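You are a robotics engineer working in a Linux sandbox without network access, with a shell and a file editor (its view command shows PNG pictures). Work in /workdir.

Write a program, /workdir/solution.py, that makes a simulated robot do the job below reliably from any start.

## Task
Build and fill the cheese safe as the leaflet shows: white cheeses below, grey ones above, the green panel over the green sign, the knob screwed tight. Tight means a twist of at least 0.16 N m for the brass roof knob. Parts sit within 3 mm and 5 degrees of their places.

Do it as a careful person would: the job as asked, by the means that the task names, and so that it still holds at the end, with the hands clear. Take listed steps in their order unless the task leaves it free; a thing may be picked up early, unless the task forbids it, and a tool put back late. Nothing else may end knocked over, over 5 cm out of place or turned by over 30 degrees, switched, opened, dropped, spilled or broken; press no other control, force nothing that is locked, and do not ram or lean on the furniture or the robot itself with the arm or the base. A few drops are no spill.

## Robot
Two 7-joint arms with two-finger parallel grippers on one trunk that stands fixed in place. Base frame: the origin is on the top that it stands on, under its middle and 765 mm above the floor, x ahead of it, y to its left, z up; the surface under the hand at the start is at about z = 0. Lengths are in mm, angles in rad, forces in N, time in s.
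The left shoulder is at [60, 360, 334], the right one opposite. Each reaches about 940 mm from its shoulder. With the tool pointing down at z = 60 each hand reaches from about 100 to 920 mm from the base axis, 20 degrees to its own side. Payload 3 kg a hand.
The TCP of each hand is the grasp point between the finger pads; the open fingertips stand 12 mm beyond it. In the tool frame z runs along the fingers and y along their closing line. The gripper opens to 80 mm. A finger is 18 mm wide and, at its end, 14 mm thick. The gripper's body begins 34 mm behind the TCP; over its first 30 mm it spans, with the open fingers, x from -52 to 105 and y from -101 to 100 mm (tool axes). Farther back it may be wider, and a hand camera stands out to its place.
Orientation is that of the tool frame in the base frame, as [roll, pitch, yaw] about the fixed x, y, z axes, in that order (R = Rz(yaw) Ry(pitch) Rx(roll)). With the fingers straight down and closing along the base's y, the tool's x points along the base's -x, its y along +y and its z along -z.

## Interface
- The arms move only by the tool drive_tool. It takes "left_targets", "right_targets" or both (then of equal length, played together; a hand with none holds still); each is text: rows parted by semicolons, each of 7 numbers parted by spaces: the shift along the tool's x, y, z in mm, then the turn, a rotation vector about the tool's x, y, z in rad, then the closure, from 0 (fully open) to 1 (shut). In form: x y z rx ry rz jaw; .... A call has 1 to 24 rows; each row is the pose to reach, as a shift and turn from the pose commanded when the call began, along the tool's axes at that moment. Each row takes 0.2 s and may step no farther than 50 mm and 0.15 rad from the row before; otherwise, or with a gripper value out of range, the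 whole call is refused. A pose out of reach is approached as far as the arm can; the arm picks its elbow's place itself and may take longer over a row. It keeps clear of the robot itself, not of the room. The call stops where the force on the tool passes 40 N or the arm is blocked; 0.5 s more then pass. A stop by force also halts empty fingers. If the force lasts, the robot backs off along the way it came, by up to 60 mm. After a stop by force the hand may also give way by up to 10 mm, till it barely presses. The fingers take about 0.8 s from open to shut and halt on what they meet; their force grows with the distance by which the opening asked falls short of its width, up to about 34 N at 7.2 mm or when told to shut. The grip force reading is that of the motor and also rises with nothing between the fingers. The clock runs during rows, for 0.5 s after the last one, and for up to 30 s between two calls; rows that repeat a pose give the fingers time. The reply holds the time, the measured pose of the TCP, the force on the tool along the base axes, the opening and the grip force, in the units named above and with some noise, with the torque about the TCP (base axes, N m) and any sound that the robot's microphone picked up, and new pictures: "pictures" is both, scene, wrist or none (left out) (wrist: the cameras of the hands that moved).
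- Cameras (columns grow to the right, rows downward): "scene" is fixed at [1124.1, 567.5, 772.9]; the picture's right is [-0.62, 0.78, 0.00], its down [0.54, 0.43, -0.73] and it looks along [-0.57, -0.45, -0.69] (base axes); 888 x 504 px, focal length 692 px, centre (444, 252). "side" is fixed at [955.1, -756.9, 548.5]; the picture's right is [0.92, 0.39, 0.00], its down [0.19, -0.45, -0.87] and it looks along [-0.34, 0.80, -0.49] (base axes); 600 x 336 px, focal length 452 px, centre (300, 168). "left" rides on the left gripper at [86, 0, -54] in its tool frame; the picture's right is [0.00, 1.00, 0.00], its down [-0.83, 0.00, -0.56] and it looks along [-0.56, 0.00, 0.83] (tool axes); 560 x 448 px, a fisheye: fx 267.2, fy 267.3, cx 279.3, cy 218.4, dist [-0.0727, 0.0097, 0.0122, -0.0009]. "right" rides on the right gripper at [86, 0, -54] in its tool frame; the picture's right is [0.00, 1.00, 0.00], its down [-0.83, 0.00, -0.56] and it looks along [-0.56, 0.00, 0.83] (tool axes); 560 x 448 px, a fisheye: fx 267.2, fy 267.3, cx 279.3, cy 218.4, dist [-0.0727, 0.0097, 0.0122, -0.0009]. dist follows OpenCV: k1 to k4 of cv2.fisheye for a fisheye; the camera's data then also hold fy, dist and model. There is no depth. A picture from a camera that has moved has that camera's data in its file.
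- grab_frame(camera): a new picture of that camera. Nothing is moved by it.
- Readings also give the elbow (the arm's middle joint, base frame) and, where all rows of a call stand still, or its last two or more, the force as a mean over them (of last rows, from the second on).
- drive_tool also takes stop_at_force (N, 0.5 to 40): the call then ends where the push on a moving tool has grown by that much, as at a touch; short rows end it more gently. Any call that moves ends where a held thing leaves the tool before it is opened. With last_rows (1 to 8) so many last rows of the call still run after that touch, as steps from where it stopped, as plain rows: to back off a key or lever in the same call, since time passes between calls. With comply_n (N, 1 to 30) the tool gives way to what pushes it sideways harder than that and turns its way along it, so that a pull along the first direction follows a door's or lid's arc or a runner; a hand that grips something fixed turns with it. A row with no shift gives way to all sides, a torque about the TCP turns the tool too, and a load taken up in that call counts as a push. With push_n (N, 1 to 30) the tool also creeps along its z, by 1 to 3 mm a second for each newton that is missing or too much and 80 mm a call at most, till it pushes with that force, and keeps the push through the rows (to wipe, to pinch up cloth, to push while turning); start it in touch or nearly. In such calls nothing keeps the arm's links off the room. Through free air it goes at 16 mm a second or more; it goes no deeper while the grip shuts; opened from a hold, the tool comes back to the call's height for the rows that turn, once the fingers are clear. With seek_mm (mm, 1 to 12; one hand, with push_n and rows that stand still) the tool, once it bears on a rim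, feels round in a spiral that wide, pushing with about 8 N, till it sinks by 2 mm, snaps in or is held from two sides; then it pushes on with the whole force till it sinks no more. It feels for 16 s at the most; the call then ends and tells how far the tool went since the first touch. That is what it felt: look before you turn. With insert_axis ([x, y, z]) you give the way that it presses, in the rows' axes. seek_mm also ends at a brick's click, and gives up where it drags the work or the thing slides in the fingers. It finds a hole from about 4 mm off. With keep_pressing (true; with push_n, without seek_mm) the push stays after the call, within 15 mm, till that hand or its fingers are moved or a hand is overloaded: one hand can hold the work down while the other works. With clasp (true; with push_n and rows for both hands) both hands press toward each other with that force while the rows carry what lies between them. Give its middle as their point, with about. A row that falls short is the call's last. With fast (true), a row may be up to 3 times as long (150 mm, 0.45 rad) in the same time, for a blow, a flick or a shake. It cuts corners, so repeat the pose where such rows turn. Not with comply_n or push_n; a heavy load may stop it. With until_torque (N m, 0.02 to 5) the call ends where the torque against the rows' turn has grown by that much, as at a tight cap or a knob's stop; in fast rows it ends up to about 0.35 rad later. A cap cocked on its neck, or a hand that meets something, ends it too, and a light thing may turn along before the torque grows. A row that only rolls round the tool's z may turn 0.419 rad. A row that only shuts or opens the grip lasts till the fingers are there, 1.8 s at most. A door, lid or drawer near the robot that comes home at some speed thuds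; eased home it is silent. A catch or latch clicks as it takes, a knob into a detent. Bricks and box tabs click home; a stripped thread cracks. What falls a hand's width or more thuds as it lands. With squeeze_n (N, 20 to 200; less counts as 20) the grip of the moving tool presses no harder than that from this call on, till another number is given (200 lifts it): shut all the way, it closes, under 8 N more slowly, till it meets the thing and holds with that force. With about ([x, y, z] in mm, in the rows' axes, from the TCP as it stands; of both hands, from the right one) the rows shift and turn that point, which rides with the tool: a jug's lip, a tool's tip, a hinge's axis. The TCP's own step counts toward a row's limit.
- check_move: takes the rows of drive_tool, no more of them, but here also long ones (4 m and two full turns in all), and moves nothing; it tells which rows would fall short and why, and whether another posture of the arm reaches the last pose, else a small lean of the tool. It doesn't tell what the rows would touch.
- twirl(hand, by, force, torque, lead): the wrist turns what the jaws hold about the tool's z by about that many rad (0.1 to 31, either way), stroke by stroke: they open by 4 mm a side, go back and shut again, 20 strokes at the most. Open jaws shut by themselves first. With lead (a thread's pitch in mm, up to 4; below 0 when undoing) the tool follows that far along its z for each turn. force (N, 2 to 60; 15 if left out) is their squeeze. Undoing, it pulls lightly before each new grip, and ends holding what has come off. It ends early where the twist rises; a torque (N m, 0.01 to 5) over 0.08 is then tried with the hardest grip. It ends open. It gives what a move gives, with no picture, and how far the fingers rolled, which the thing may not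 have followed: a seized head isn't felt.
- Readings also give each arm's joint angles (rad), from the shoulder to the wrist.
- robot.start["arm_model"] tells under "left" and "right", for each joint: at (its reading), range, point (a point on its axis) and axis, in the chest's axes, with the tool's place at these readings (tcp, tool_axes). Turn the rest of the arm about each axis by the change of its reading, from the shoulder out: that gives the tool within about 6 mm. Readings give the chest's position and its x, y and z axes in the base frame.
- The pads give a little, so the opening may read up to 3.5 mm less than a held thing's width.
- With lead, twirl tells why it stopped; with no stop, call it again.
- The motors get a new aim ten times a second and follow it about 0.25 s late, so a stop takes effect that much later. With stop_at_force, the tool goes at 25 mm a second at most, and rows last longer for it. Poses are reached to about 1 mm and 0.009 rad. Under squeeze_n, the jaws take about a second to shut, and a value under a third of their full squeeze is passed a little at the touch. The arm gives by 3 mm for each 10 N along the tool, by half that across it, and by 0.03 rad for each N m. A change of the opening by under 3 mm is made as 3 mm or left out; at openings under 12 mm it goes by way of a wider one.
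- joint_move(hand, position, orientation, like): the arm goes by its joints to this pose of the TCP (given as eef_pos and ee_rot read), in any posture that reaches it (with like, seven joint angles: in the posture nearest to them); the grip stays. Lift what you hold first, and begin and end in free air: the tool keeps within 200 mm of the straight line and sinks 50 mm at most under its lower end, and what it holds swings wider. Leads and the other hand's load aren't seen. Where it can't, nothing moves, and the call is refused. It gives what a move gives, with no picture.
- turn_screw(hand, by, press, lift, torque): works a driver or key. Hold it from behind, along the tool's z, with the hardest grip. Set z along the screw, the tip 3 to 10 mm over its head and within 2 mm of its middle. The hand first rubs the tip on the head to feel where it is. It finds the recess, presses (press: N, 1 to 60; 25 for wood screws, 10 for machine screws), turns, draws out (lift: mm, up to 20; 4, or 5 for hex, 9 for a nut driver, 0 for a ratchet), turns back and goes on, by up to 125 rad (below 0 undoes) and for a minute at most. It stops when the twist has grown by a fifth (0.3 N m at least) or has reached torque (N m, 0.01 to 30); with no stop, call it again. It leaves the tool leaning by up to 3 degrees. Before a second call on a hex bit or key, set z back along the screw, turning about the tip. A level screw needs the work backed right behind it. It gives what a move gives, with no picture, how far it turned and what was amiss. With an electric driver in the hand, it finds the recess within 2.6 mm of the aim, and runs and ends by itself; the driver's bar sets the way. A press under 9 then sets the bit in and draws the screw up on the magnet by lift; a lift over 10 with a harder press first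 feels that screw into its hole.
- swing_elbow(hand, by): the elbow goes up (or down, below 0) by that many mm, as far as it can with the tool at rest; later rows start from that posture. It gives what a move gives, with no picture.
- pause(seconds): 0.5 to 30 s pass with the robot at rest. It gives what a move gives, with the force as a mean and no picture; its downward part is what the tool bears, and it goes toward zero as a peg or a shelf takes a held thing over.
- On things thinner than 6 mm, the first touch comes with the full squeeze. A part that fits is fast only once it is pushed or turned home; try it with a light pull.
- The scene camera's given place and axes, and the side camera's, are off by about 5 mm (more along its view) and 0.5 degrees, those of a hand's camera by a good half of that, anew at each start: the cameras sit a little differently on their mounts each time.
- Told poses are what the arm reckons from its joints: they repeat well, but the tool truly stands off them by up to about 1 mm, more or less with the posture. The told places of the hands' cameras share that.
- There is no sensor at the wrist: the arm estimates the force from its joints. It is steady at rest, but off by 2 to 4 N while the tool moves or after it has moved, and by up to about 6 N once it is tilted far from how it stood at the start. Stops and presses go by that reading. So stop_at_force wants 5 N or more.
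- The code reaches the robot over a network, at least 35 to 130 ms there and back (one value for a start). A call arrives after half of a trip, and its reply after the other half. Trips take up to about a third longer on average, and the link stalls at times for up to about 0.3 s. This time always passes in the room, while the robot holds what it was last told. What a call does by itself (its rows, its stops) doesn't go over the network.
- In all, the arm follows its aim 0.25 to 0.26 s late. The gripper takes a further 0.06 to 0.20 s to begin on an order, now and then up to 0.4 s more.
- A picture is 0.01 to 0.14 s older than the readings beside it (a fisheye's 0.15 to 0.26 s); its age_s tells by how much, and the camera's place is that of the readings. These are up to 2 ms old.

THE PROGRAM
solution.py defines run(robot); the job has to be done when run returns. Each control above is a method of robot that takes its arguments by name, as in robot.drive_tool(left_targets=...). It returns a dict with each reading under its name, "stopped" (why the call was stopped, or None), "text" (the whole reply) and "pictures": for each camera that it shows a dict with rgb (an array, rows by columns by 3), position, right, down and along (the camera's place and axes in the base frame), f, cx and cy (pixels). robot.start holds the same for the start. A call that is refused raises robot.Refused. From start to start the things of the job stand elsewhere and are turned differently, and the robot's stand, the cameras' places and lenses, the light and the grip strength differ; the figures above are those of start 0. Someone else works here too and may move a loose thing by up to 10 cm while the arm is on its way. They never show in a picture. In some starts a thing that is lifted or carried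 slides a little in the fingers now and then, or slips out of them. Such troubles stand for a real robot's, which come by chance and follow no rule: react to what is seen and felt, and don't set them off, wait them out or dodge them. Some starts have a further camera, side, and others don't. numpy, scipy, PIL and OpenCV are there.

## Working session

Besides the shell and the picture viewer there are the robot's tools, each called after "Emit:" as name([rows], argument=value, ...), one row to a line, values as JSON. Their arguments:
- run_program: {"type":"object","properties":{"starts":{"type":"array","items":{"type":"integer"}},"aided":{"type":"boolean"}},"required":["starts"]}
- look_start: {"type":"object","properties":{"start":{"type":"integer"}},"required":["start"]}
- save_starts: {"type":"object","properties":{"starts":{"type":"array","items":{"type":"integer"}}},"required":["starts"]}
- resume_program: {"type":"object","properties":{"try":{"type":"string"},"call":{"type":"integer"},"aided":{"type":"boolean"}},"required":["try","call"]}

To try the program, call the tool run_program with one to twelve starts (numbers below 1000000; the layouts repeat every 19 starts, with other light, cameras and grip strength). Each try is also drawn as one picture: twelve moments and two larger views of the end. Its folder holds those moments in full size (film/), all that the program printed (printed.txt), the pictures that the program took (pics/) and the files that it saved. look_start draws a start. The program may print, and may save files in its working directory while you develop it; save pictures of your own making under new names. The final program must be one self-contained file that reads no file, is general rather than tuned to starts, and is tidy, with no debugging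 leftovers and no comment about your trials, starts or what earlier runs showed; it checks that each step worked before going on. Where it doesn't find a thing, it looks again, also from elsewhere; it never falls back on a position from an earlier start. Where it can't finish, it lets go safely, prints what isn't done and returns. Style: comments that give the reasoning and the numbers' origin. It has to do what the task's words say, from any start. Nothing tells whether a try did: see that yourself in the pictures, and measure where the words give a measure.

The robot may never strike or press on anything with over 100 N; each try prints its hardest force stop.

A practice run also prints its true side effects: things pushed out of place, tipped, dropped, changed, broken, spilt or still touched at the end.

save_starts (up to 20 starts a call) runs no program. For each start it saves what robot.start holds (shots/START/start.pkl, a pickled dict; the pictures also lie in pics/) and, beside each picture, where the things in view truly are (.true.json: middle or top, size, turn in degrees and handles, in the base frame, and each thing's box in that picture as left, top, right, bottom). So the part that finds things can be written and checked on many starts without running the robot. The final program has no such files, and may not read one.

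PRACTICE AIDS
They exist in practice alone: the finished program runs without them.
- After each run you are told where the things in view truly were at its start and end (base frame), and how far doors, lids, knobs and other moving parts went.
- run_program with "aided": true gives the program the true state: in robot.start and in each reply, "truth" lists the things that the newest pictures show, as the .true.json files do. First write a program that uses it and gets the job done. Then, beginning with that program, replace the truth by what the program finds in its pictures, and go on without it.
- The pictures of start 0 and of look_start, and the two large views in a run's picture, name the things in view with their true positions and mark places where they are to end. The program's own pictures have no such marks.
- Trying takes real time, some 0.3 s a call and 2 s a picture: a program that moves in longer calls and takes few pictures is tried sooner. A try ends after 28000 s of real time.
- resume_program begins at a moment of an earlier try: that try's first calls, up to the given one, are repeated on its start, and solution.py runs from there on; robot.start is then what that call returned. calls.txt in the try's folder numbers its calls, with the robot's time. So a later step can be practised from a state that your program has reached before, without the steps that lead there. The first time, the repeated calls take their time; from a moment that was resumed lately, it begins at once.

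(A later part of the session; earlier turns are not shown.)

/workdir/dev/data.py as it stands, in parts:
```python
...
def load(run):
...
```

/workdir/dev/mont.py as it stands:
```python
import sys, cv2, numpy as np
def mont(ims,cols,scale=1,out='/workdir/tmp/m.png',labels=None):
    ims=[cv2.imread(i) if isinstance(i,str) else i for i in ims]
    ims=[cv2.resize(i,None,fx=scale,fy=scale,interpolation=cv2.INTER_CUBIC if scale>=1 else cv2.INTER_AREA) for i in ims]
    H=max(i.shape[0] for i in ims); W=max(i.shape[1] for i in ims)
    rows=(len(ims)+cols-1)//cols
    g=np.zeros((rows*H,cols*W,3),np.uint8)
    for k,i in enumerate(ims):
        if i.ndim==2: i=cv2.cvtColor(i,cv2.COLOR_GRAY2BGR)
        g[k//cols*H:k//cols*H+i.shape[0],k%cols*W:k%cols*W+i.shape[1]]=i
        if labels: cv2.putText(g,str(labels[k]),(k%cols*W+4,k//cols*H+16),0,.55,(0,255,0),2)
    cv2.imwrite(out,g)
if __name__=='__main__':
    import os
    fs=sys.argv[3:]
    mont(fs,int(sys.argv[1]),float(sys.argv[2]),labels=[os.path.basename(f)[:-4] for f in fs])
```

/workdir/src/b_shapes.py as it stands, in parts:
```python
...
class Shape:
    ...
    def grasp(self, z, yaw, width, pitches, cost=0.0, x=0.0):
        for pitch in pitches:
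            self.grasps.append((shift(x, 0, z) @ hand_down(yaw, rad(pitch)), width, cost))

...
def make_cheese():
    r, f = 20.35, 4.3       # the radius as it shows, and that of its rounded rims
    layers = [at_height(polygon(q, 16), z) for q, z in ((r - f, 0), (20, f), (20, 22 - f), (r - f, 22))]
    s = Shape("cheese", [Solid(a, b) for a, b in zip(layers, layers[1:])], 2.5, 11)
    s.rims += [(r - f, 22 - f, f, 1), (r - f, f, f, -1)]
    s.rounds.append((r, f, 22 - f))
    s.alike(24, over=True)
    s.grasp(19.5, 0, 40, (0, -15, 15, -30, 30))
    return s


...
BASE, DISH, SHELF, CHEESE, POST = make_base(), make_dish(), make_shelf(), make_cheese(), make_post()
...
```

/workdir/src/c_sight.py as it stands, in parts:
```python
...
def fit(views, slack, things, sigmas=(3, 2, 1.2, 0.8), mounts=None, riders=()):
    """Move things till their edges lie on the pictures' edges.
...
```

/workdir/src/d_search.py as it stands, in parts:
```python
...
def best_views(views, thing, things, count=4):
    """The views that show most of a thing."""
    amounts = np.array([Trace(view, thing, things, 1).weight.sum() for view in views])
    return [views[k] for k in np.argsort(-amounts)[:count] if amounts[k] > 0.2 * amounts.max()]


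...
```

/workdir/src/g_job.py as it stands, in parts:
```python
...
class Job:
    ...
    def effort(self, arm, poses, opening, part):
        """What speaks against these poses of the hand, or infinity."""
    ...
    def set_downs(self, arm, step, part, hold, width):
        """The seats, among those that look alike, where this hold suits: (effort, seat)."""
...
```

```bash
cd /workdir && cat src/e_arm.py src/f_scene.py
```

```text
# ---------------------------------------------------------------- the arms

class Trouble(Exception):
    """A step went otherwise than planned."""


class Arm:
    """One arm: its readings, the pose last commanded, and the ways to move it."""

    # From the arm model: the upper arm, the forearm and the angle of its crank, the way from
    # the wrist across to the last link, and from there down to the TCP.
    UPPER, LOWER, CRANK, WRIST, FLANGE = 326.6, 392.8, 0.21, 88.0, 207.0

    def __init__(self, robot, name):
        self.robot, self.name = robot, name
        start = robot.start
        model = start["arm_model"][name]
        self.shoulder = start["chest position"] + np.array(model["point"][1]) @ np.array(start["chest axes"])
        self.side = np.sign(self.shoulder[1])
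        self.roll_range = np.array(model["range"][6]) * np.sign(np.dot(model["axis"][6], model["tool_axes"][2]))
        self.held, self.in_hand = None, None
        self.note(start)
        self.aim, self.jaw = self.pose, max(0.0, 1 - self.opening / 80)
        self.mount = inv(self.pose) @ camera_pose(start["pictures"][name])

    def note(self, reply):
        self.pose = shift(*reply[self.name + "_eef_pos"])
        self.pose[:3, :3] = Rotation.from_euler("xyz", reply[self.name + "_ee_rot"]).as_matrix()
        self.opening = reply[self.name + "_opening"]
        self.force = np.array(reply[self.name + "_wrist_force"], float)
        self.reply = reply
        if self.held:
            self.held.pose = self.pose @ self.in_hand

    def posture(self, T):
        """The wrist, the forearm's way, and the way from wrist to last link, with the elbow up."""
        axis = T[:3, 2]
        flange = T[:3, 3] - self.FLANGE * axis
        forearm = (flange - self.shoulder) * [1, 1, 0]
        for _ in range(3):
            out = unit(forearm - axis * (forearm @ axis))
            wrist = flange - self.WRIST * out
            far, line = np.linalg.norm(wrist - self.shoulder), unit(wrist - self.shoulder)
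            bend = np.arccos(min(1, (far ** 2 + self.LOWER ** 2 - self.UPPER ** 2) / (2 * far * self.LOWER)))
            bend += self.CRANK
            forearm = np.cos(bend) * line + np.sin(bend) * unit(line * line[2] - UP)
        return wrist, forearm, out

    def roll(self, T):
        """The last joint's angle about the tool's z; it is 0 with the camera on the wrist's side."""
        back, middle = -self.posture(T)[2], self.roll_range.mean()
        return middle + wrap(np.arctan2(np.cross(back, T[:3, 0]) @ T[:3, 2], back @ T[:3, 0]) - middle)

    def strain(self, T):
        """0 for an easy pose; 1 where the arm is stretched or folded, or its wrist at an end."""
        wrist, forearm, out = self.posture(T)
        far = np.linalg.norm(wrist - self.shoulder)
        spare = np.abs(self.roll(T) - self.roll_range).min() - 0.12 - 0.2 * tilt_of(T @ turn(x=np.pi))
        return max(0.0, (far - 640) / 68, (300 - far) / 70, 1 - spare / 0.4, (0.4 - forearm @ out) / 0.3)

    def legs(self, A, B):
        """Poses from A to B that turn the way round which the last joint allows."""
        first, last = self.roll(A), self.roll(B)
        count = int(abs(last - first) / 1.2) + 1
        poses = [A]
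        for share in np.arange(1, count) / count:
            axis = unit((1 - share) * A[:3, 2] + share * B[:3, 2])
            T = shift(*((1 - share) * A[:3, 3] + share * B[:3, 3]))
            T[:3, 2] = axis
            back = -self.posture(T)[2]
            T[:3, 0], T[:3, 1] = back, np.cross(axis, back)
            poses.append(T @ turn(z=(1 - share) * first + share * last))
        return poses + [B]

    def line(self, A, B, step=45.0, swing=0.13):
        """Poses on the way from A to B, at most step mm and swing rad apart."""
        poses, legs = [], self.legs(A, B)
        for P, Q in zip(legs, legs[1:]):
            far, angle = apart(P, Q)
            count = int(max(far / step, angle / swing)) + 1
            poses += [between(P, Q, (k + 1) / count) for k in range(count)]
        return poses

    def drive(self, poses, **options):
        """One call. Returns why it stopped, or None."""
        back = inv(self.aim)
        rows = [np.r_[(back @ T)[:3, 3], rotvec(back @ T), self.jaw] for T in poses]
        text = "; ".join(" ".join("%.4f" % value for value in row) for row in rows)
        reply = self.robot.drive_tool(**{self.name + "_targets": text}, **options)
        self.note(reply)
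        far, angle = apart(self.pose, poses[-1])
        # After a stop, or a call that steers by itself, the robot's aim is where the tool is.
        lost = reply["stopped"] or "push_n" in options or "comply_n" in options or far > 4 or angle > 0.03
        self.aim = self.pose if lost else poses[-1]
        return reply["stopped"]

    def follow(self, poses, look=False, **options):
        """Any number of poses, in calls that each turn by less than half a turn."""
        for k in range(0, len(poses), 22):
            if look and k + 22 >= len(poses):
                options["pictures"] = "wrist"
            stopped = self.drive(poses[k:k + 22], **options)
            if stopped:
                return stopped
        return None

    def move(self, *goals, step=45.0, look=False):
        """Through free air; each goal is repeated, so that no corner is cut.

        With look, it returns the view from the last one. The arm follows 0.25 s late and the
        picture is as much older again, so two more rows stand still.
        """
        poses = []
        for A, B in zip((self.aim,) + goals, goals):
            poses += self.line(A, B, step) + [B]
        stopped = self.follow(poses + [goals[-1]] * 2 * look, look)
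        far, angle = apart(self.pose, goals[-1])
        if stopped or far > 6 or angle > 0.05:
            raise Trouble("the %s arm did not arrive (%s)" % (self.name, stopped or "out of reach"))
        return self.view() if look else None

    def feel(self, goal, force, step=5.0):
        """Go slowly toward the goal; True if a touch ended it."""
        return bool(self.follow(self.line(self.aim, goal, step), stop_at_force=force))

    def grip(self, opening, **options):
        self.jaw = float(np.clip(1 - opening / 80, 0, 1))
        return self.drive([self.aim], **options)

    def settle(self, goal, tip, within):
        """Bring the point tip (tool axes) to where the goal puts it, sideways within so many mm.

        The joints stick: a step under 1 mm does nothing. So the tool backs off and creeps in
        again, each time aiming beside the goal by what it missed the time before.
        """
        bias = np.zeros(3)
        for _ in range(5):
            aim = shift(*bias) @ goal
            away = unit(self.shoulder * [1, 1, 0] - goal[:3, 3] * [1, 1, 0])
            away = 4 * (away + np.cross(UP, away) + 1.4 * UP)
            creep = [shift(*away * share) @ aim for share in (1, 0.6, 0.3, 0.15, 0, 0)]
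            if self.follow(self.line(self.aim, creep[0], 20) + creep):
                raise Trouble("the %s hand met something" % self.name)
            miss = carry(goal, tip) - carry(self.pose, tip)
            if np.hypot(*miss[:2]) < within:
                break
            bias += 0.7 * miss

    def look(self):
        self.drive([self.aim], pictures="wrist")
        return self.view()

    def view(self):
        view = View(self.reply["pictures"][self.name], self.name, self.pose @ self.mount)
        view.tool = self.pose
        view.blockers = [(HAND[:2], self.pose)] + [(FINGER, self.pose @ T) for T in finger_poses(self.opening)]
        return view


def camera_pose(picture):
    T = shift(*picture["position"])
    T[:3, :3] = Rotation.from_matrix(np.array([picture[k] for k in ("right", "down", "along")]).T).as_matrix()
    return T


# ---------------------------------------------------------------- what stands where

AREA = (170.0, -520.0), (800.0, 540.0)      # the piece of the table that the hands can serve
FLAT = leeway(5, 0.02, 1e-4, 0.05)
LOOSE = leeway(5, 3, 0.08, 0.1)
DISC = at_height(np.vstack([polygon(7, 6), polygon(14, 12)]), 0)


def redness(log_rgb):
    return log_rgb[..., 0] - log_rgb[..., 2]


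def greenness(log_rgb):
    return log_rgb[..., 1] - log_rgb[..., 0]


def skin_of(solids, gap):
    return np.vstack([solid.skin(gap) for solid in solids])


HAND_SKIN, FINGER_SKIN = skin_of(HAND, 8), skin_of(FINGER, 4)
BALL = unit(box(-1, 1, -1, 1, -1, 1).skin(0.3))


def gap_to(points, things):
    """The least distance from the points to the things and the table; 40 stands for far."""
    gap = min(40.0, points[:, 2].min())
    for thing in things:
        local = carry(inv(thing.pose), points)
        low, high = thing.shape.bounds
        local = local[((local > low - gap) & (local < high + gap)).all(1)] if gap > 0 else local[:0]
        if len(local):
            gap = min([gap] + [solid.distance(local).min() for solid in thing.shape.solids])
    return gap


def hand_points(arm, T, opening):
    """Points on the fingers, the hand, the last link and the wrist, with the tool at T."""
    parts = [carry(T @ F, FINGER_SKIN) for F in finger_poses(opening)] + [carry(T, HAND_SKIN)]
    wrist, forearm, _ = arm.posture(T)
    # The last link is 45 mm in radius with a bulge to 92 mm; the wrist and forearm are thinner.
    parts += [carry(T, BALL * [92, 92, 45] - [0, 0, 150]), carry(T, BALL * 60 - [0, 0, arm.FLANGE + 30]),
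              wrist + BALL * 80, wrist - 110 * forearm + BALL * 75]
    return np.vstack(parts)


class Scene:
    """The things on the table, as the pictures last showed them."""

    def __init__(self):
        self.things, self.base, self.wood = [], None, None

    def parts(self, shape):
        return [t for t in self.things if t.shape is shape]

    def built(self):
        return [t for t in self.things if t.seat is not None]

    def refine_safe(self, views, slack, sigmas=(3, 2, 1.2, 0.8)):
        """Fit the base together with all that is built on it; returns the share confirmed."""
        fit(views, {self.base: slack}, self.things, sigmas, riders=self.built())
        shares = np.array([support(views, t, self.things) for t in [self.base] + self.built()])
        return shares[:, 0] @ shares[:, 1] / (shares[:, 1].sum() + 3)

    def refine(self, views, thing, slack, sigmas=(3, 2, 1.2, 0.8)):
        """Fit one thing; returns the share of its edges that the pictures then confirm."""
        things = [t for t in self.things if t is not thing] + [thing]
        views = best_views(views, thing, things)
        if views:
            fit(views, {thing: slack}, things, sigmas)
        return support(views, thing, things)[0] if views else 0.0

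    def level(self, thing):
        """Set a thing flat on the table or a tray if its fit is that near to it."""
        low = carry(thing.pose, thing.shape.skin)[:, 2]
        up = thing.pose[2, :3]
        axis = np.eye(3)[np.argmax(np.abs(up))] * np.sign(up[np.argmax(np.abs(up))])
        flat = nudged(thing.pose, np.r_[0, 0, 0, np.cross(thing.pose[:3, :3] @ axis, UP)], thing.pivot)
        flat_low = carry(flat, thing.shape.skin)[:, 2]
        floor = min((0, TRAY_TOP), key=lambda z: abs(z - flat_low.min()))
        thing.flat = np.abs(low - flat_low).max() < 2.0 and abs(floor - flat_low.min()) < 2.2
        if thing.flat:
            thing.pose = shift(z=floor - flat_low.min()) @ flat

    def plausible(self, views, thing):
        """Round wooden things have a cheese's outline, but a cheese has next to no colour."""
        if thing.shape is not CHEESE:
            return True
        faces = np.vstack([DISC + [0, 0, z] for z in (0, 22)])
        return redness(colour(views, thing, faces, self.things + [thing])) < redness(self.wood) - 0.15

    def find(self, chart, shape, count=1, rests=(np.eye(4),), floors=(0, TRAY_TOP), slack=LOOSE):
        """Add the things of this shape that the chart shows best; there may be fewer than count."""
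        poses = [c for rest in rests for floor in floors for c in chart.candidates(shape, rest, floor, count + 4)]
        poses.sort(key=lambda c: -c[0])
        known, rated = self.parts(shape), []
        fresh = [c for c in poses if all(np.linalg.norm(carry(c[1], shape.pivot) - t.pivot) > 15 for t in known)]
        for score, pose in fresh[:2 * count + 6]:
            thing = Thing(shape, pose)
            share = self.refine(chart.views, thing, slack)
            if share > 0.45 and self.plausible(chart.views, thing):
                rated.append((share + score, thing))
        found = []
        for rating, thing in sorted(rated, key=lambda c: -c[0]):
            if len(found) < count and not self.overlaps(thing):
                thing.rating = rating  #D
                self.level(thing)
                self.things.append(thing)
                found.append(thing)
        return found

    def find_in_rack(self, views):
        """Posts and panels are sought first in the rack's holders."""
        for rack in self.parts(RACK):
            for x in (-120, -40, 40, 120):
                for shape, place in ((POST, shift(x, 0, TRAY_TOP)), (PANEL, shift(x, 104, TRAY_TOP) @ turn(z=np.pi / 2))):
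                    self.things.append(Thing(shape, rack.pose @ place))
        for thing in self.parts(POST) + self.parts(PANEL):
            thing.rating = self.refine(views, thing, leeway(3, 0.02, 0.02, 0.05))
            self.level(thing)
            if thing.rating < 0.5:
                self.things.remove(thing)

    def overlaps(self, thing):
        """Whether a thing would share its room with a known one."""
        inner = carry(thing.pose, thing.shape.skin) + 4 * UP
        others = [t for t in self.things if t is not thing and t.shape is not RACK]
        return gap_to(inner, others) < -2.5 or any(
            t.shape is thing.shape and np.linalg.norm(t.pivot - thing.pivot) < 15 for t in others)

    def find_leaflet(self, views):
        """The leaflet is paler than the table: seek the pose with the most of that along its rim."""
        rim = [(y, 0, 0, 1) for y in np.linspace(-190, 190, 14)]
        rim += [(212 * s, z, -s, 0) for s in (-1, 1) for z in np.linspace(20, 280, 10)]
        rim = np.array(rim)
        tints = [cv2.GaussianBlur(redness(np.log(v.rgb.clip(4))), (0, 0), 2) for v in views]

        def contrast(poses, inset):
            spots = [carry(LEAFLET_LEAN, np.c_[0 * rim[:, 0], rim[:, :2] + s * inset * rim[:, 2:]]) for s in (1, -1)]
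            points = np.array([carry(T, np.vstack(spots)) for T in poses])
            total = 0.0
            for view, tint in zip(views, tints):
                uv, seen = view.project(points)
                inside, outside = np.split(view.sample(tint, uv), 2, axis=1)
                seen = np.logical_and(*np.split(seen & (uv[..., 1] < view.centre[1] + 60), 2, axis=1))
                total = total + (seen * (outside - inside).clip(-0.5, 0.5)).sum(1)
            return total

        best = np.array([self.base.pose[0, 3] - 190, 20.0, 0.0])
        for reach, count, inset in (((150, 180, 0.5), 13, 18), ((25, 30, 0.1), 9, 7)):
            grid = np.array(list(itertools.product(*(np.linspace(b - r, b + r, count) for b, r in zip(best, reach)))))
            best = grid[np.argmax(contrast([shift(x, y) @ turn(z=a) for x, y, a in grid], inset))]
        leaflet = Thing(LEAFLET, shift(*best[:2]) @ turn(z=best[2]))
        if self.refine(views, leaflet, leeway(6, 0.02, 1e-4, 0.03)) > 0.3:
            self.things.append(leaflet)

    def face_sign(self, views):
        """Turn the base's model so that its -y side is the one with the green sign."""
        patch = np.array([[x, -85.6, BASE_TOP] for x in np.linspace(-30, 30, 9)])
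        front, back = (greenness(colour(views, self.base, patch * [1, s, 1], self.things)) for s in (1, -1))
        if back > front:
            self.base.pose = self.base.pose @ turn(z=np.pi)
        return abs(front - back) > 0.15

    def sort_colours(self, views):
        """The two brighter cheeses are the white ones, and the greenest panel is the green one."""
        def brightness(cheese):
            return colour(views, cheese, np.vstack([DISC, DISC + [0, 0, 22]]), self.things).mean()

        def green(panel):
            rails = [[x, y, z] for x in np.linspace(-55, 55, 9) for y, z in ((-3, 87), (3, 87), (0, 94))]
            return greenness(colour(views, panel, np.array(rails), self.things))

        for k, cheese in enumerate(sorted(self.parts(CHEESE), key=brightness)):
            cheese.name = "grey cheese" if k < 2 else "white cheese"
        for k, panel in enumerate(sorted(self.parts(PANEL), key=green)):
            panel.name = "plain panel" if k < 3 else "green panel"
```

```bash
cd /workdir && cat src/g_job.py dev/guard.py dev/t_dev.py dev/build.py dev/data.py
```

```text
# ---------------------------------------------------------------- the job

class Step:
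    """One part's place. seat: in the base's axes; entry: how far above it the part first
    meets its guide; play: how far beside the middle it still goes in."""

    def __init__(self, name, seat, entry, play):
        self.name, self.seat, self.entry, self.play, self.part = name, seat, entry, play, None


def leaflet_steps():
    """The leaflet's pictures 2 to 10; its first one is the base, which lies ready."""
    dish, shelf = BASE_TOP - RECESS_DEPTH, BASE_TOP - SLOT_DEPTH
    roof = BASE_TOP + PANEL_HEIGHT - LIP_DEPTH
    rings = (-RING_PLACE, RING_PLACE)
    steps = [Step("dish", shift(z=dish), RECESS_DEPTH, 0.6)]
    steps += [Step("white cheese", shift(x, 0, dish + DISH_PLATE), 4, 2.0) for x in rings]
    steps += [Step("shelf", shift(z=shelf), SLOT_DEPTH, 0.5)]
    steps += [Step("grey cheese", shift(x, 0, shelf + SHELF_PLATE), 4, 2.0) for x in rings]
    steps += [Step("post", shift(x, y, BASE_TOP - SOCKET_DEPTH), SOCKET_DEPTH, 0.3)
              for x, y in rectangle(2 * POST_PLACE, 2 * POST_PLACE)]
    steps += [Step("plain panel" if k < 4 else "green panel", turn(z=k * np.pi / 2) @ shift(0, -POST_PLACE, BASE_TOP),
                   PANEL_HEIGHT, 0.5) for k in (1, 2, 3, 4)]
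    steps += [Step("roof", shift(z=roof), LIP_DEPTH, 0.9)]
    return steps + [Step("knob", shift(z=roof + BLOCK_TOP), STUD_TOP - BLOCK_TOP, 0.6)]


class Grasp:
    """A way to take a part: the tool's pose in the part's axes, and the opening to come with."""

    def __init__(self, arm, part, hold, width, opening):
        self.arm, self.part, self.hold, self.width, self.opening = arm, part, hold, width, opening

    def pose(self, above=0.0):
        """The tool's pose, or that so far back on the way in, which runs along the pads."""
        T = self.part.pose @ self.hold
        return shift(*above * unit(UP - T[:3, 1] * T[2, 1])) @ T


class Job:
    def __init__(self, robot):
        self.scene, self.steps = Scene(), leaflet_steps()
        self.left, self.right = Arm(robot, "left"), Arm(robot, "right")
        self.arms = self.left, self.right

    # ------------------------------------------------------------ getting about

    def other(self, arm):
        return self.right if arm is self.left else self.left

    def room(self, arm, T, opening):
        """The gap between the hand at T, with what it holds, and everything else."""
        things = [t for t in self.scene.things if t is not arm.held]
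        points = hand_points(arm, T, opening)
        if arm.held:
            points = np.vstack([points, carry(T @ arm.in_hand, arm.held.shape.skin)])
        return gap_to(points, things + [Thing(ARM, self.other(arm).pose)])

    def travel(self, arm, goal, look=False):
        """Up, across and down, no higher than is needed to pass everything by 14 mm."""
        start, opening = arm.aim, max(arm.opening, 80 * (1 - arm.jaw))
        ends = min(self.room(arm, start, opening), self.room(arm, goal, opening))

        def raised(T, height):
            T = shift(z=max(0, height - T[2, 3])) @ T
            inward = unit((arm.shoulder - T[:3, 3]) * [1, 1, 0])
            # High up the arm reaches less far.
            return min((shift(*inward * d) @ T for d in range(0, 81, 20)), key=lambda P: max(arm.strain(P), 0.9))

        def free(A, B, gap):
            return all(self.room(arm, T, opening) > gap for T in arm.line(A, B, 15, 0.1))

        for height in np.arange(min(start[2, 3], goal[2, 3]), 420, 15):
            A, B = (raised(T, height) if T[2, 3] < height else T for T in (start, goal))
            if free(A, B, 14) and free(start, A, min(ends, 3) - 1) and free(B, goal, min(ends, 3) - 1):
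                stops = [T for T in (A, B) if T is not start and T is not goal]
                return arm.move(*stops, goal, step=32 if arm.held else 45, look=look)
        raise Trouble("there is no free way for the %s hand" % arm.name)

    def park(self, arm):
        rest = shift(430, arm.side * 420, 300) @ hand_down()
        if apart(arm.aim, rest)[0] > 5:
            self.travel(arm, rest)

    def view_from(self, arm, eye, yaw=0.0, pitch=0.35):
        """The tool's pose that puts its camera at eye."""
        T = hand_down(yaw, pitch)
        return shift(*(np.array(eye, float) - T[:3, :3] @ arm.mount[:3, 3])) @ T

    # ------------------------------------------------------------ finding the kit

    def overview(self):
        """Steep pictures of the whole table, from well above the leaflet's top edge."""
        views = []
        for arm, eyes in ((self.right, ((560, -20, 380, 0), (400, -60, 400, 0), (430, -280, 350, 0), (600, -280, 350, 0))),
                          (self.left, ((600, 340, 370, 0), (380, 380, 380, 0), (500, 170, 370, 1.5)))):
            for *eye, yaw in eyes:
                views.append(self.travel(arm, self.view_from(arm, eye, yaw), look=True))
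        return views

    def calibrate(self, views):
        """Each hand looks at the base from three sides; only the true mounts make these agree."""
        base = self.scene.base
        for arm in self.arms:
            self.park(self.other(arm))
            for yaw in -arm.side * np.array([0, 0.5, 1]) * np.pi:
                eye = base.pivot + turn(z=yaw)[:3, :3] @ [-110, 0, 200]
                pose = self.view_from(arm, eye, yaw, 0)
                if arm.strain(pose) < 1:
                    views.append(self.travel(arm, pose, look=True))
        errors = {arm.name: np.eye(4) for arm in self.arms}
        fit(views, {base: FLAT}, self.scene.things, (6, 4, 3, 2, 1.2, 0.8), mounts=errors)
        for arm in self.arms:
            arm.mount = arm.mount @ errors[arm.name]
            log('mount', arm.name, errors[arm.name][:3, 3], np.degrees(rotvec(errors[arm.name])), [round(support([v], base, self.scene.things)[0], 2) for v in views if v.name == arm.name])  #D

    def survey(self):
        scene, views = self.scene, self.overview()
        found = scene.find(Chart(views, *AREA), BASE, floors=(0,), slack=FLAT)
        if not found:
            raise Trouble("the base was not found")
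        scene.base = found[0]
        scene.find_leaflet(views)
        self.calibrate(views)
        scene.wood = colour(views, scene.base, np.vstack([DISC + [x, 0, BASE_TOP] for x in (-75, 75)]), scene.things)
        if not scene.face_sign(views):
            raise Trouble("the green sign was not found")
        chart = Chart(views, *AREA, things=scene.parts(LEAFLET))
        scene.find(chart, RACK, floors=(0,), slack=FLAT)
        scene.find_in_rack(views)
        for shape, count in KIT:
            if len(scene.parts(shape)) < count:
                scene.find(chart, shape, count - len(scene.parts(shape)))
        scene.sort_colours(views)
        for t in scene.things: log('  ', t.name, show(t.pose), '%.2f' % getattr(t, 'rating', 0))  #D

    # ------------------------------------------------------------ choosing a grasp

    def effort(self, arm, poses, opening, part):
        """What speaks against these poses of the hand, or infinity."""
        strain = max(arm.strain(T) for T in poses)
        if strain >= 1:
            return np.inf
        gap, things = 40, [t for t in self.scene.things if t is not part]
        for T in poses:
            gap = min(gap, gap_to(hand_points(arm, T, opening), things))
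            if gap < 1.5:
                return np.inf
        return 8 * strain ** 2 + 0.12 * max(0, 7 - gap) ** 2

    def set_downs(self, arm, step, part, hold, width):
        """The seats, among those that look alike, where this hold suits: (effort, seat)."""
        options = []
        for twin in part.shape.twins:
            T = self.scene.base.pose @ step.seat @ twin @ hold
            if T[2, 2] < -0.4:
                poses = [shift(z=z) @ T for z in (0, 15, step.entry + 30)]
                options.append((self.effort(arm, poses, width + 10, part), step.seat @ twin))
        return options

    def plan(self, step, parts):
        """The easiest grasp of any of these parts that also suits the step's place."""
        best, least = None, np.inf
        for part in parts:
            arm = self.left if part.pivot[1] > self.scene.base.pivot[1] else self.right
            for hold, width, cost in part.shape.grasps:
                cost += 6 * tilt_of(hold @ turn(x=np.pi))
                if cost < least:
                    cost += min([np.inf] + [c for c, _ in self.set_downs(arm, step, part, hold, width)])
                for twin, (spare, extra) in itertools.product(part.shape.twins, ((16, 0), (9, 4))):
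                    grasp = Grasp(arm, part, twin @ hold, width, width + spare)
                    if cost + extra < least and grasp.pose()[2, 2] < -0.4:
                        poses = [grasp.pose(z) for z in (0, 15, 35, 60, 90)]
                        total = cost + extra + 0.4 * abs(arm.roll(poses[0]) + arm.side * -0.6)
                        total += self.effort(arm, poses, grasp.opening, part)
                        if total < least:
                            best, least = grasp, total
        log('plan', step.name, best and (best.arm.name, show(best.part.pose), 'pitch %.0f' % np.degrees(tilt_of(best.pose() @ turn(x=np.pi))), 'open', best.opening), 'cost %.1f' % least)  #D
        return best

    # ------------------------------------------------------------ taking a part

    def pick(self, grasp):
        arm, part, scene = grasp.arm, grasp.part, self.scene
        self.park(self.other(arm))
        arm.jaw = 1 - grasp.opening / 80
        # The lower look is taken with the fingertips 12 mm over the part's top.
        low = carry(part.pose, part.shape.skin)[:, 2].max() - grasp.pose()[2, 3] + 24
        views = [self.travel(arm, grasp.pose(low + 55), look=True)]
        old = part.pose  #D
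        share = scene.refine(views, part, leeway(3, 0.02, 1e-4 if part.flat else 0.02, 0.05), (4, 3, 2, 1.2, 0.8))
        log('  look1 %.2f' % share, delta(old, part.pose)); old = part.pose  #D
        if share < 0.3:
            raise Trouble("the %s is not where it was" % part.name)
        views.append(arm.move(grasp.pose(low), step=25, look=True))
        share = scene.refine(views, part, FLAT if part.flat else LOOSE)
        log('  look2 %.2f' % share, delta(old, part.pose), show(part.pose))  #D
        if share < 0.3:
            raise Trouble("the %s is not where it was" % part.name)
        if arm.feel(grasp.pose(), 7, step=10):
            raise Trouble("the fingers met something beside the %s" % part.name)
        # Cheese is held with the softest grip there is.
        arm.grip(0, squeeze_n=20 if part.shape is CHEESE else 200)
        log('  grip', arm.opening, arm.force, 'off', delta(grasp.pose(), arm.pose))  #D
        if not grasp.width - 4 < arm.opening < grasp.width + 2:
            raise Trouble("the fingers did not close on the %s" % part.name)
        arm.held, arm.in_hand, arm.width = part, inv(arm.pose) @ part.pose, arm.opening
        arm.move(shift(*(grasp.pose(25)[:3, 3] - grasp.pose()[:3, 3])) @ arm.aim, step=6)

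    # ------------------------------------------------------------ setting it in

    def see_held(self, arm, view):
        """Fit the held part. One picture tells its height worse than the grasp did."""
        part = arm.held
        old = part.pose  #D
        self.scene.refine([view], part, leeway(3, 3, 0.05, 0.05), (6, 4, 2, 1.2, 0.8)); free = part.pose; part.pose = old  #D
        share = self.scene.refine([view], part, leeway(2, 0.03, 0.02, 0.03), (6, 4, 2, 1.2, 0.8))
        log('  held %.2f' % share, delta(old, part.pose), 'free', delta(old, free))  #D
        arm.in_hand = inv(arm.pose) @ part.pose
        if share < 0.2:
            raise Trouble("the %s is not in the hand as it was" % part.name)

    def see_safe(self, view):
        old = self.scene.base.pose  #D
        share = self.scene.refine_safe([view], leeway(3, 0.3, 0.002, 0.02))
        log('  safe %.2f' % share, delta(old, self.scene.base.pose), 'z %.2f tilt %.2f' % (self.scene.base.pose[2, 3], np.degrees(tilt_of(self.scene.base.pose))))  #D
        if share < 0.2:
            raise Trouble("the safe is not where it was")

    def place(self, arm, step):
        part, scene = arm.held, self.scene
        hold = inv(arm.in_hand)
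        options = self.set_downs(arm, step, part, hold, arm.width)
        effort, seat = min(options, key=lambda o: o[0] + 0.3 * abs(arm.roll(scene.base.pose @ o[1] @ hold) - arm.roll(arm.aim)))
        if effort == np.inf:
            raise Trouble("the %s cannot be set in as it is held" % part.name)

        def over(height):
            return shift(z=step.entry + height) @ scene.base.pose @ seat @ inv(arm.in_hand)

        def tip():
            return carry(arm.in_hand @ inv(seat) @ step.seat, np.zeros(3))

        first = over(36 if part.shape is CHEESE else 20)
        if part.shape is ROOF:
            first = first @ shift(x=-35)
        view = self.travel(arm, first, look=True)
        self.see_held(arm, view)
        self.see_safe(view)
        if step.play < 1 and part.shape is not ROOF:
            view = arm.move(over(3), step=10, look=True)
            self.see_held(arm, view)
            self.see_safe(view)
        for attempt in range(3):
            arm.settle(over(2.5), tip(), step.play / 2.5)
            log('  settled', delta(scene.base.pose @ seat, part.pose))  #D
            if self.insert(arm, step):
                break
            view = arm.look()
            self.see_held(arm, view)
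            self.see_safe(view)
            log('  blocked at', delta(scene.base.pose @ seat, part.pose))  #D
            arm.drive([arm.aim] * 4, push_n=10, seek_mm=3, insert_axis=list(-arm.aim[2, :3]))
            log('  seek', arm.reply['text'][:200].split('clock')[0], delta(scene.base.pose @ seat, part.pose), arm.force)  #D
            if self.height(arm, step) < step.entry - 1.5 and self.insert(arm, step):
                break
        else:
            raise Trouble("the %s does not go in" % part.name)
        if part.shape is KNOB:
            self.screw(arm)
        arm.grip(arm.width + 12)
        arm.held, part.seat, step.part = None, seat, part
        part.pose = scene.base.pose @ seat
        self.check(arm.move(shift(z=8) @ arm.aim, shift(z=45) @ arm.aim, step=15, look=True), step)

    def height(self, arm, step):
        """How far the held part is above its seat."""
        return arm.held.pivot[2] - carry(self.scene.base.pose @ step.seat, arm.held.shape.pivot)[2]

    def insert(self, arm, step):
        """Lower the part. Stops act 0.25 s late, so it creeps where it may touch."""
        legs = [(step.entry - 3, 1), (3, 4), (-4, 1)]
        if arm.held.shape is CHEESE:
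            legs = [(0.3, 2)]
        for height, pace in legs:
            way = self.height(arm, step) - height
            if way > 0:
                touched = arm.feel(shift(z=-way) @ arm.aim, 7, pace)
                log('    to %.1f: h %.1f' % (height, self.height(arm, step)), touched, arm.force, delta(self.scene.base.pose @ step.seat, arm.held.pose)[:22])  #D
                if touched or self.height(arm, step) > height + 2:
                    break
        return self.height(arm, step) < min(2.5, step.entry - 2) or arm.held.shape is KNOB

    def screw(self, arm):
        reply = arm.robot.twirl(hand=arm.name, by=20, force=20, torque=0.2, lead=1.0)
        arm.note(reply)
        arm.aim = arm.pose
        log(reply['text'][:500], arm.pose[:3, 3], arm.force)  #D

    def check(self, view, step):
        part = step.part
        self.see_safe(view)
        seen = Thing(part.shape, part.pose)
        self.scene.things.remove(part)
        share = self.scene.refine([view], seen, leeway(3, 3, 0.05, 0.05))
        self.scene.things.append(part)
        log('  check %.2f' % share, delta(part.pose, seen.pose))  #D

    def do(self, step):
        parts = [t for t in self.scene.things if t.name == step.name and t.seat is None]
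        grasp = self.plan(step, parts)
        if not grasp:
            raise Trouble("no %s can be reached" % step.name)
        self.pick(grasp)
        self.place(grasp.arm, step)


KIT = (ROOF, 1), (SHELF, 1), (DISH, 1), (KNOB, 1), (POST, 4), (PANEL, 4), (CHEESE, 4)


import pickle, time, os
np.set_printoptions(precision=2, suppress=True, linewidth=170)
class Budget(BaseException): pass
class Guard:
    """dev only: call budget + log"""
    def __init__(s,robot,limit): s._r=robot; s._n=0; s._limit=limit; s.start=robot.start; s.Refused=robot.Refused; s.shots=[]; s.t0=time.time(); s.last=robot.start
    def __getattr__(s,k):
        f=getattr(s._r,k)
        def g(**kw):
            s._n+=1
            if s._n>s._limit: raise Budget()
            r=f(**kw); s.last=r
            for c,p in (r.get('pictures') or {}).items(): s.shots.append(dict(n=s._n,cam=c,pic=p,read={a:b for a,b in r.items() if a!='pictures'}))
            return r
        return g
import json
G=None
def log(*a): print(*a,flush=True)
def show(T): return '%s yaw %.1f tilt %.1f'%(T[:3,3].round(1),np.degrees(yaw_of(T)),np.degrees(tilt_of(T)))
def delta(A,B): return '%s %s'%((B[:3,3]-A[:3,3]).round(2),np.degrees(rotvec(B@inv(A))).round(2))
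SHAPES={s.name:s for s in (BASE,DISH,SHELF,CHEESE,POST,PANEL,ROOF,KNOB,RACK,LEAFLET)}
def state(job):
    T=job.scene.things
    return dict(things=[(t.shape.name,t.name,t.pose,t.seat) for t in T],wood=job.scene.wood,done=[T.index(s.part) if s.part in T else None for s in job.steps],
                mounts={a.name:a.mount for a in job.arms},arms={a.name:(a.aim,a.jaw) for a in job.arms},n=G._n)
def restore(job,st):
    for sh,name,pose,seat in st['things']:
        t=Thing(SHAPES[sh],pose); t.name=name; t.seat=seat; job.scene.things.append(t)
        if seat is None and t.shape is not LEAFLET: job.scene.level(t)
    job.scene.base=job.scene.parts(BASE)[0]; job.scene.wood=st['wood']
    for s,k in zip(job.steps,st['done']): s.part=None if k is None else job.scene.things[k]
    for a in job.arms: a.mount=st['mounts'][a.name]; a.aim,a.jaw=st['arms'][a.name]
def run(robot):
    global G
    cfg=json.load(open('/workdir/tmp/cfg.json'))
    G=Guard(robot,cfg.get('budget',900)); states={}
    start=robot.start
    if cfg.get('resume'):
        D=pickle.load(open('/workdir/runs/%s/shots.pkl'%cfg['resume'][0],'rb')); start=D['start']
        G.start={**start,**{k:v for k,v in robot.start.items() if k!='pictures'}}
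    job=Job(G); frames=[]
    look=Arm.view
    def spy(arm):
        v=look(arm); G.shots[-1]['state']=state(job); return v
    Arm.view=spy
    try:
        if cfg.get('resume'): G._n=cfg['resume'][1]; restore(job,D['states'][G._n])
        else: job.survey()
        for k,step in enumerate(job.steps[:cfg.get('steps',99)]):
            if step.part: continue
            states[G._n]=state(job)
            log('=== step',k,step.name,'call',G._n,'t %.0f real %.0f'%(G.last['clock'],time.time()-G.t0))
            job.do(step)
        for a in job.arms: job.park(a)
    except (Trouble,Budget) as e: log('TROUBLE',repr(e),'call',G._n)
    finally:
        pickle.dump(dict(shots=G.shots,start=start,states=states,mounts={a.name:a.mount for a in job.arms}),open('shots.pkl','wb'))
        print('real %.0f'%(time.time()-G.t0)); print('.\n'*1)
"""build.py [tail files...]: src/*.py (+ dev tails) -> solution.py"""
import sys,glob
s=''.join(open(f).read() for f in sorted(glob.glob('/workdir/src/*.py')))
for t in sys.argv[1:]: s+=open('/workdir/dev/'+t).read()+'\n'
open('/workdir/solution.py','w').write(s.rstrip()+'\n')
compile(s,'solution.py','exec'); print(len(s.splitlines()),'lines')
import sys,glob,pickle,time,json,os
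sys.path.insert(0,'/workdir/dev')
for f in sorted(glob.glob('/workdir/src/*.py')): exec(compile(open(f).read(),f,'exec'),globals())
from mont import mont
np.set_printoptions(precision=2, suppress=True, linewidth=170)
def toolpose(r,h):
    T=shift(*r[h+'_eef_pos']); T[:3,:3]=Rotation.from_euler('xyz',r[h+'_ee_rot']).as_matrix(); return T
def load(run):
    D=pickle.load(open(f'/workdir/runs/{run}/shots.pkl','rb')); st=D['start']
    mount={h:inv(toolpose(st,h))@camera_pose(st['pictures'][h]) for h in('left','right')}
    if 'mounts' in D: mount=D['mounts']
    V=[]
    for s in D['shots']:
        h=s['cam']
        if h not in mount: continue
        T=toolpose(s['read'],h); v=View(s['pic'],h,T@mount[h]); v.tool=T; v.n=s['n']
        v.blockers=[(HAND[:2],T)]+[(FINGER,T@F) for F in finger_poses(s['read'][h+'_opening'])]
        V.append(v)
    n=int(run.split('start')[1].split('_')[0])%19
    p=f'/workdir/shots/{n}/pics/000_scene.true.json'
    truth=json.load(open(p))['things'] if os.path.exists(p) else []
    return V,truth,D
def overlay(v,fitted,things=None,scale=3,crop=True,pad=12):
    im=cv2.resize(v.rgb[...,::-1].astype(np.uint8),None,fx=scale,fy=scale,interpolation=cv2.INTER_CUBIC); U=[]
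    for t in fitted:
        tr=Trace(v,t,list(things or [])+[x for x in fitted if x not in (things or [])],4)
        if not len(tr.local): continue
        w=tr.pull(0.9)[1]; U.append(tr.uv)
        for uv,k in zip(tr.uv,w):
            cv2.circle(im,tuple(np.round(((uv+.5)*scale-.5)*16).astype(int)),16,(0,255,0) if k>.3 else (255,0,255),-1,cv2.LINE_AA,4)
    if crop and U:
        U=np.vstack(U); a=np.maximum(U.min(0)-pad,0).astype(int)*scale; b=(U.max(0)+pad).astype(int)*scale
        im=im[a[1]:b[1],a[0]:b[0]]
    return im
def fitsize(im,w=560,h=480):
    k=min(w/im.shape[1],h/im.shape[0]); return cv2.resize(im,None,fx=k,fy=k,interpolation=cv2.INTER_AREA if k<1 else cv2.INTER_CUBIC)
def show(T): return '%s yaw %.1f tilt %.1f'%(T[:3,3],np.degrees(yaw_of(T)),np.degrees(tilt_of(T)))
SURVEYS=['007_start19','007_start20']+[f'008_start{k}' for k in range(21,30)]
SHAPES={s.name:s for s in (BASE,DISH,SHELF,CHEESE,POST,PANEL,ROOF,KNOB,RACK,LEAFLET)}
def things_of(st):
    T=[]
    for sh,name,pose,seat in st['things']:
        t=Thing(SHAPES[sh],pose.copy()); t.name=name; t.seat=seat; T.append(t)
    return T
def near(T,shape,v): 
    return min([t for t in T if t.shape is shape],key=lambda t:np.linalg.norm(t.pivot-v.tool[:3,3]))
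```

View /workdir/start0/pics/000_scene.png

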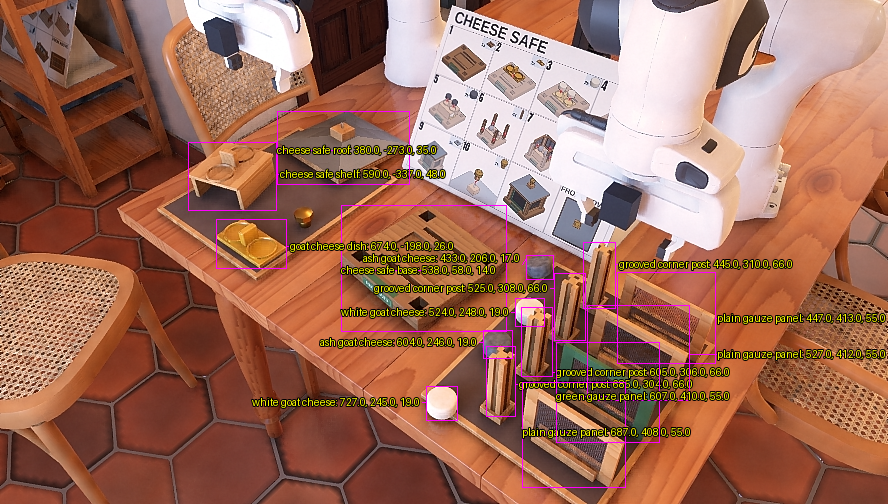

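```bash
cd /workdir; ls runs runs/011_start21 runs/009_start21; cat runs/009_start21/printed.txt; cat runs/011_start21/printed.txt; cat shots/2/pics/000_scene.true.json | python -c "
import json,sys
for t in json.load(sys.stdin)['things']: print(t)"
```

```text
runs:
002_start0
003_start0
004_start0
005_start0
006_start19
006_start20
007_start19
007_start20
008_start21
008_start22
008_start23
008_start24
008_start25
008_start26
008_start27
008_start28
008_start29
009_start21
010_start21
011_start21

runs/009_start21:
calls.txt
film
film.png
pics
printed.txt
shots.pkl
solution.py

runs/011_start21:
calls.txt
film
film.png
pics
printed.txt
shots.pkl
solution.py
mount left [0.62 0.4  3.42] [-0.22 -0.11  0.14] [np.float64(0.83), np.float64(0.8), np.float64(0.85), np.float64(0.83), np.float64(0.81), np.float64(0.82)]
mount right [-2.12  1.77 -1.87] [-0.14  0.28  0.52] [np.float64(0.84), np.float64(0.84), np.float64(0.75), np.float64(0.82), np.float64(0.85), np.float64(0.84), np.float64(0.77)]
   base [517.4  66.4  -0. ] yaw 95.4 tilt 0.0 0.98
   leaflet [359.1  46.4   0. ] yaw 0.1 tilt 0.0 0.00
   rack [565.3 307.   -0. ] yaw -1.2 tilt 0.0 0.96
   post [445.8 309.    8. ] yaw -1.0 tilt 0.2 0.73
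   plain panel [447.1 414.1   8. ] yaw 88.6 tilt 0.2 0.72
   post [525.2 308.6   8. ] yaw -3.5 tilt 0.3 0.70
   plain panel [527.5 411.5   8. ] yaw 88.7 tilt 0.2 0.72
   post [604.5 306.3   8. ] yaw -0.9 tilt 0.4 0.76
   green panel [609.8 409.9   8. ] yaw 88.7 tilt 1.5 0.69
   post [686.  304.5   8. ] yaw -2.8 tilt 0.3 0.72
   plain panel [687.  408.4   8. ] yaw 88.5 tilt 0.3 0.70
   roof [ 436.2 -278.1    8.7] yaw 83.9 tilt 0.3 1.25
   shelf [ 653.3 -337.8    8.8] yaw 88.7 tilt 0.9 1.20
   dish [ 674.1 -197.9    9.4] yaw 88.5 tilt 0.8 1.12
   knob [ 565.7 -356.1    8.2] yaw -2.6 tilt 2.3 1.16
   white cheese [683.1 244.4   8.3] yaw 0.1 tilt 4.4 1.36
   white cheese [523.9 248.3   8.6] yaw -3.8 tilt 3.2 1.28
   grey cheese [603.5 246.1   8.5] yaw 2.6 tilt 3.7 1.09
   grey cheese [353.9 313.3  -0.3] yaw -0.7 tilt 0.6 1.03
=== step 0 dish call 29 t 57 real 81
plan dish ('right', '[ 674.1 -197.9    9.4] yaw 88.5 tilt 0.8', 'pitch 1', 'open', 28) cost 0.4
  look1 0.63 [ 0.61  0.4  -0.01] [ 0.19  0.11 -0.01]
  look2 0.64 [-0.07  0.12  0.04] [ 0.49 -0.4   0.36] [ 674.6 -197.4    9.5] yaw 88.8 tilt 0.1
  grip 11.9 [-1.9 -0.6  0.5] off [0.06 0.28 0.12] [ 0.04  0.2  -0.1 ]
  held 0.51 [-0.09  0.03  0.01] [ 0.01 -0.66 -0.22] free [-0.22  0.07  0.47] [ 0.15 -1.11 -0.18]
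  safe 0.74 [ 0.03 -0.05  0.02] [-0.    0.1   0.14] z 0.01 tilt 0.10
  held 0.56 [-0.12  0.08  0.  ] [ 0.13 -0.06  0.13] free [-0.25  0.08  0.38] [ 0.2  -0.35  0.14]
  safe 0.72 [-0.04  0.01  0.05] [ 0.02 -0.04 -0.03] z 0.06 tilt 0.06
  settled [0.14 0.16 8.43] [ 0.13 -0.18  0.22]
    to 3.0: h 3.3 False [-1.  -0.8 -1.7] [ 0.24 -0.14  3.33] [ 
    to 3.0: h 2.9 False [-1.3 -0.8 -1.4] [ 0.14 -0.24  2.93] [ 
    to -4.0: h 2.3 True [-1.7 -1.1  0.3] [0.55 0.22 2.33] [ 0.0
  safe 0.64 [-0.12 -0.05  0.16] [-0.05 -0.04 -0.1 ] z 0.22 tilt 0.04
  check 0.63 [-0.11  0.26  0.18] [-0.41  5.05  0.09]
=== step 1 white cheese call 52 t 112 real 151
plan white cheese None cost inf
TROUBLE Trouble('no white cheese can be reached') call 52
real 152
.

=== step 1 white cheese call 52 t 112 real 0
plan white cheese ('left', '[683.9 244.2   8. ] yaw 0.1 tilt 0.0', 'pitch 15', 'open', 56) cost 14.1
  look1 0.90 [0.08 1.1  0.  ] [ 0. -0.  0.]
  look2 0.83 [-0.21  0.24  0.01] [ 0.   -0.    3.32] [683.7 245.5   8. ] yaw 3.5 tilt 0.0
  grip 38.9 [ 0.7  1.7 -1.3] off [-0.23 -0.85 -0.21] [-0.05  0.19  0.09]
TROUBLE Trouble('the white cheese cannot be set in as it is held') call 58
real 16
.

{'name': 'cheese safe base', 'centre': [517.0, 66.0, 14.0], 'size': [186.0, 186.0, 28.0], 'yaw': 95.0, 'tilt': 0, 'foot_top_z': [0.0, 28.0], 'box': [352, 209, 516, 325]}
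{'name': 'goat cheese dish', 'centre': [674.0, -198.0, 26.0], 'size': [112.0, 56.0, 36.0], 'yaw': 89.0, 'tilt': 0, 'foot_top_z': [8.0, 44.0], 'box': [240, 204, 298, 248]}
{'name': 'cheese safe shelf', 'centre': [653.0, -337.0, 48.0], 'size': [110.0, 102.0, 79.0], 'yaw': 89.0, 'tilt': 0, 'foot_top_z': [8.0, 87.0], 'box': [201, 145, 281, 210]}
{'name': 'white goat cheese', 'centre': [684.0, 245.0, 19.0], 'size': [40.0, 40.0, 22.0], 'yaw': 89.0, 'tilt': 0, 'foot_top_z': [8.0, 30.0], 'box': [404, 362, 435, 394]}
{'name': 'white goat cheese', 'centre': [524.0, 248.0, 19.0], 'size': [40.0, 40.0, 22.0], 'yaw': 89.0, 'tilt': 0, 'foot_top_z': [8.0, 30.0], 'box': [501, 310, 524, 338]}
{'name': 'ash goat cheese', 'centre': [604.0, 246.0, 19.0], 'size': [40.0, 40.0, 22.0], 'yaw': 89.0, 'tilt': 0, 'foot_top_z': [8.0, 30.0], 'box': [452, 335, 481, 365]}
{'name': 'ash goat cheese', 'centre': [354.0, 313.0, 11.0], 'size': [40.0, 40.0, 22.0], 'yaw': -162.0, 'tilt': 0, 'foot_top_z': [0.0, 22.0], 'box': [608, 287, 637, 314]}
{'name': 'grooved corner post', 'centre': [685.0, 304.0, 66.0], 'size': [22.0, 22.0, 115.0], 'yaw': 89.0, 'tilt': 0, 'foot_top_z': [8.0, 123.0], 'box': [434, 340, 460, 417]}
{'name': 'grooved corner post', 'centre': [605.0, 306.0, 66.0], 'size': [22.0, 22.0, 115.0], 'yaw': 89.0, 'tilt': 0, 'foot_top_z': [8.0, 123.0], 'box': [484, 311, 512, 386]}
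{'name': 'grooved corner post', 'centre': [525.0, 308.0, 66.0], 'size': [22.0, 22.0, 115.0], 'yaw': 89.0, 'tilt': 0, 'foot_top_z': [8.0, 123.0], 'box': [528, 284, 558, 357]}
{'name': 'grooved corner post', 'centre': [445.0, 310.0, 66.0], 'size': [22.0, 22.0, 115.0], 'yaw': 89.0, 'tilt': 0, 'foot_top_z': [8.0, 123.0], 'box': [569, 260, 601, 330]}
{'name': 'plain gauze panel', 'centre': [447.0, 413.0, 55.0], 'size': [127.0, 6.0, 94.0], 'yaw': 89.0, 'tilt': 0, 'foot_top_z': [8.0, 102.0], 'box': [600, 294, 694, 402]}
{'name': 'plain gauze panel', 'centre': [527.0, 412.0, 55.0], 'size': [127.0, 6.0, 94.0], 'yaw': 89.0, 'tilt': 0, 'foot_top_z': [8.0, 102.0], 'box': [559, 321, 651, 435]}
{'name': 'plain gauze panel', 'centre': [687.0, 408.0, 55.0], 'size': [127.0, 6.0, 94.0], 'yaw': 89.0, 'tilt': 0, 'foot_top_z': [8.0, 102.0], 'box': [466, 382, 550, 504]}
{'name': 'green gauze panel', 'centre': [607.0, 410.0, 55.0], 'size': [127.0, 6.0, 94.0], 'yaw': 89.0, 'tilt': 0, 'foot_top_z': [8.0, 102.0], 'box': [514, 350, 603, 471]}
{'name': 'cheese safe roof', 'centre': [436.0, -278.0, 36.0], 'size': [178.0, 178.0, 55.0], 'yaw': 84.0, 'tilt': 0, 'foot_top_z': [8.0, 63.0], 'box': [298, 128, 420, 197]}
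```

```bash
cd /workdir && python - <<'E'
import re
def sub(f,a,b,n=1):
    s=open(f).read(); assert s.count(a)>=1,(f,a); open(f,'w').write(s.replace(a,b) if n==0 else s.replace(a,b,n))
sub('src/b_shapes.py',"    s.grasp(19.5, 0, 40, (0, -15, 15, -30, 30))\n","""    # The lower corner of a leaning fingertip has to stay over the 4 mm ring, too.
    s.grasp(19.5, 0, 40, (0,))
    s.grasp(21.5, 0, 40, (-15, 15))
    s.grasp(22.5, 0, 40, (-30, 30))
""")
sub('src/g_job.py',"def effort(self, arm, poses, opening, part):","def effort(self, arm, poses, opening, part, least=1.5):")
sub('src/g_job.py',"            if gap < 1.5:\n","            if gap < least:\n")
sub('src/g_job.py',"def set_downs(self, arm, step, part, hold, width):","def set_downs(self, arm, step, part, hold, width, least=1.5):")
sub('src/g_job.py',"self.effort(arm, poses, width + 10, part)","self.effort(arm, poses, width + 10, part, least)")
sub('src/g_job.py',"options = self.set_downs(arm, step, part, hold, arm.width)","options = self.set_downs(arm, step, part, hold, arm.width, least=-1)")
sub('src/f_scene.py',"""        views = best_views(views, thing, things)
        if views:
            fit(""","""        views = best_views(views, thing, things)
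        if thing.shape is CHEESE:
            slack = slack * [1, 1, 1, 1, 1, 1e-3]       # its spin does not show
        if views:
            fit(""")
E
cat > dev/sub.py <<'E'
def sub(f,a,b,n=1):
    f='/workdir/'+f
    s=open(f).read(); assert s.count(a)>=1,(f,a); assert n==0 or s.count(a)==n,('many',f,a,s.count(a)); open(f,'w').write(s.replace(a,b))
E
python dev/build.py guard.py t_dev.py; cat tmp/cfg.json
```

```text
1446 lines
{"steps":99,"resume":["009_start21",52]}
```

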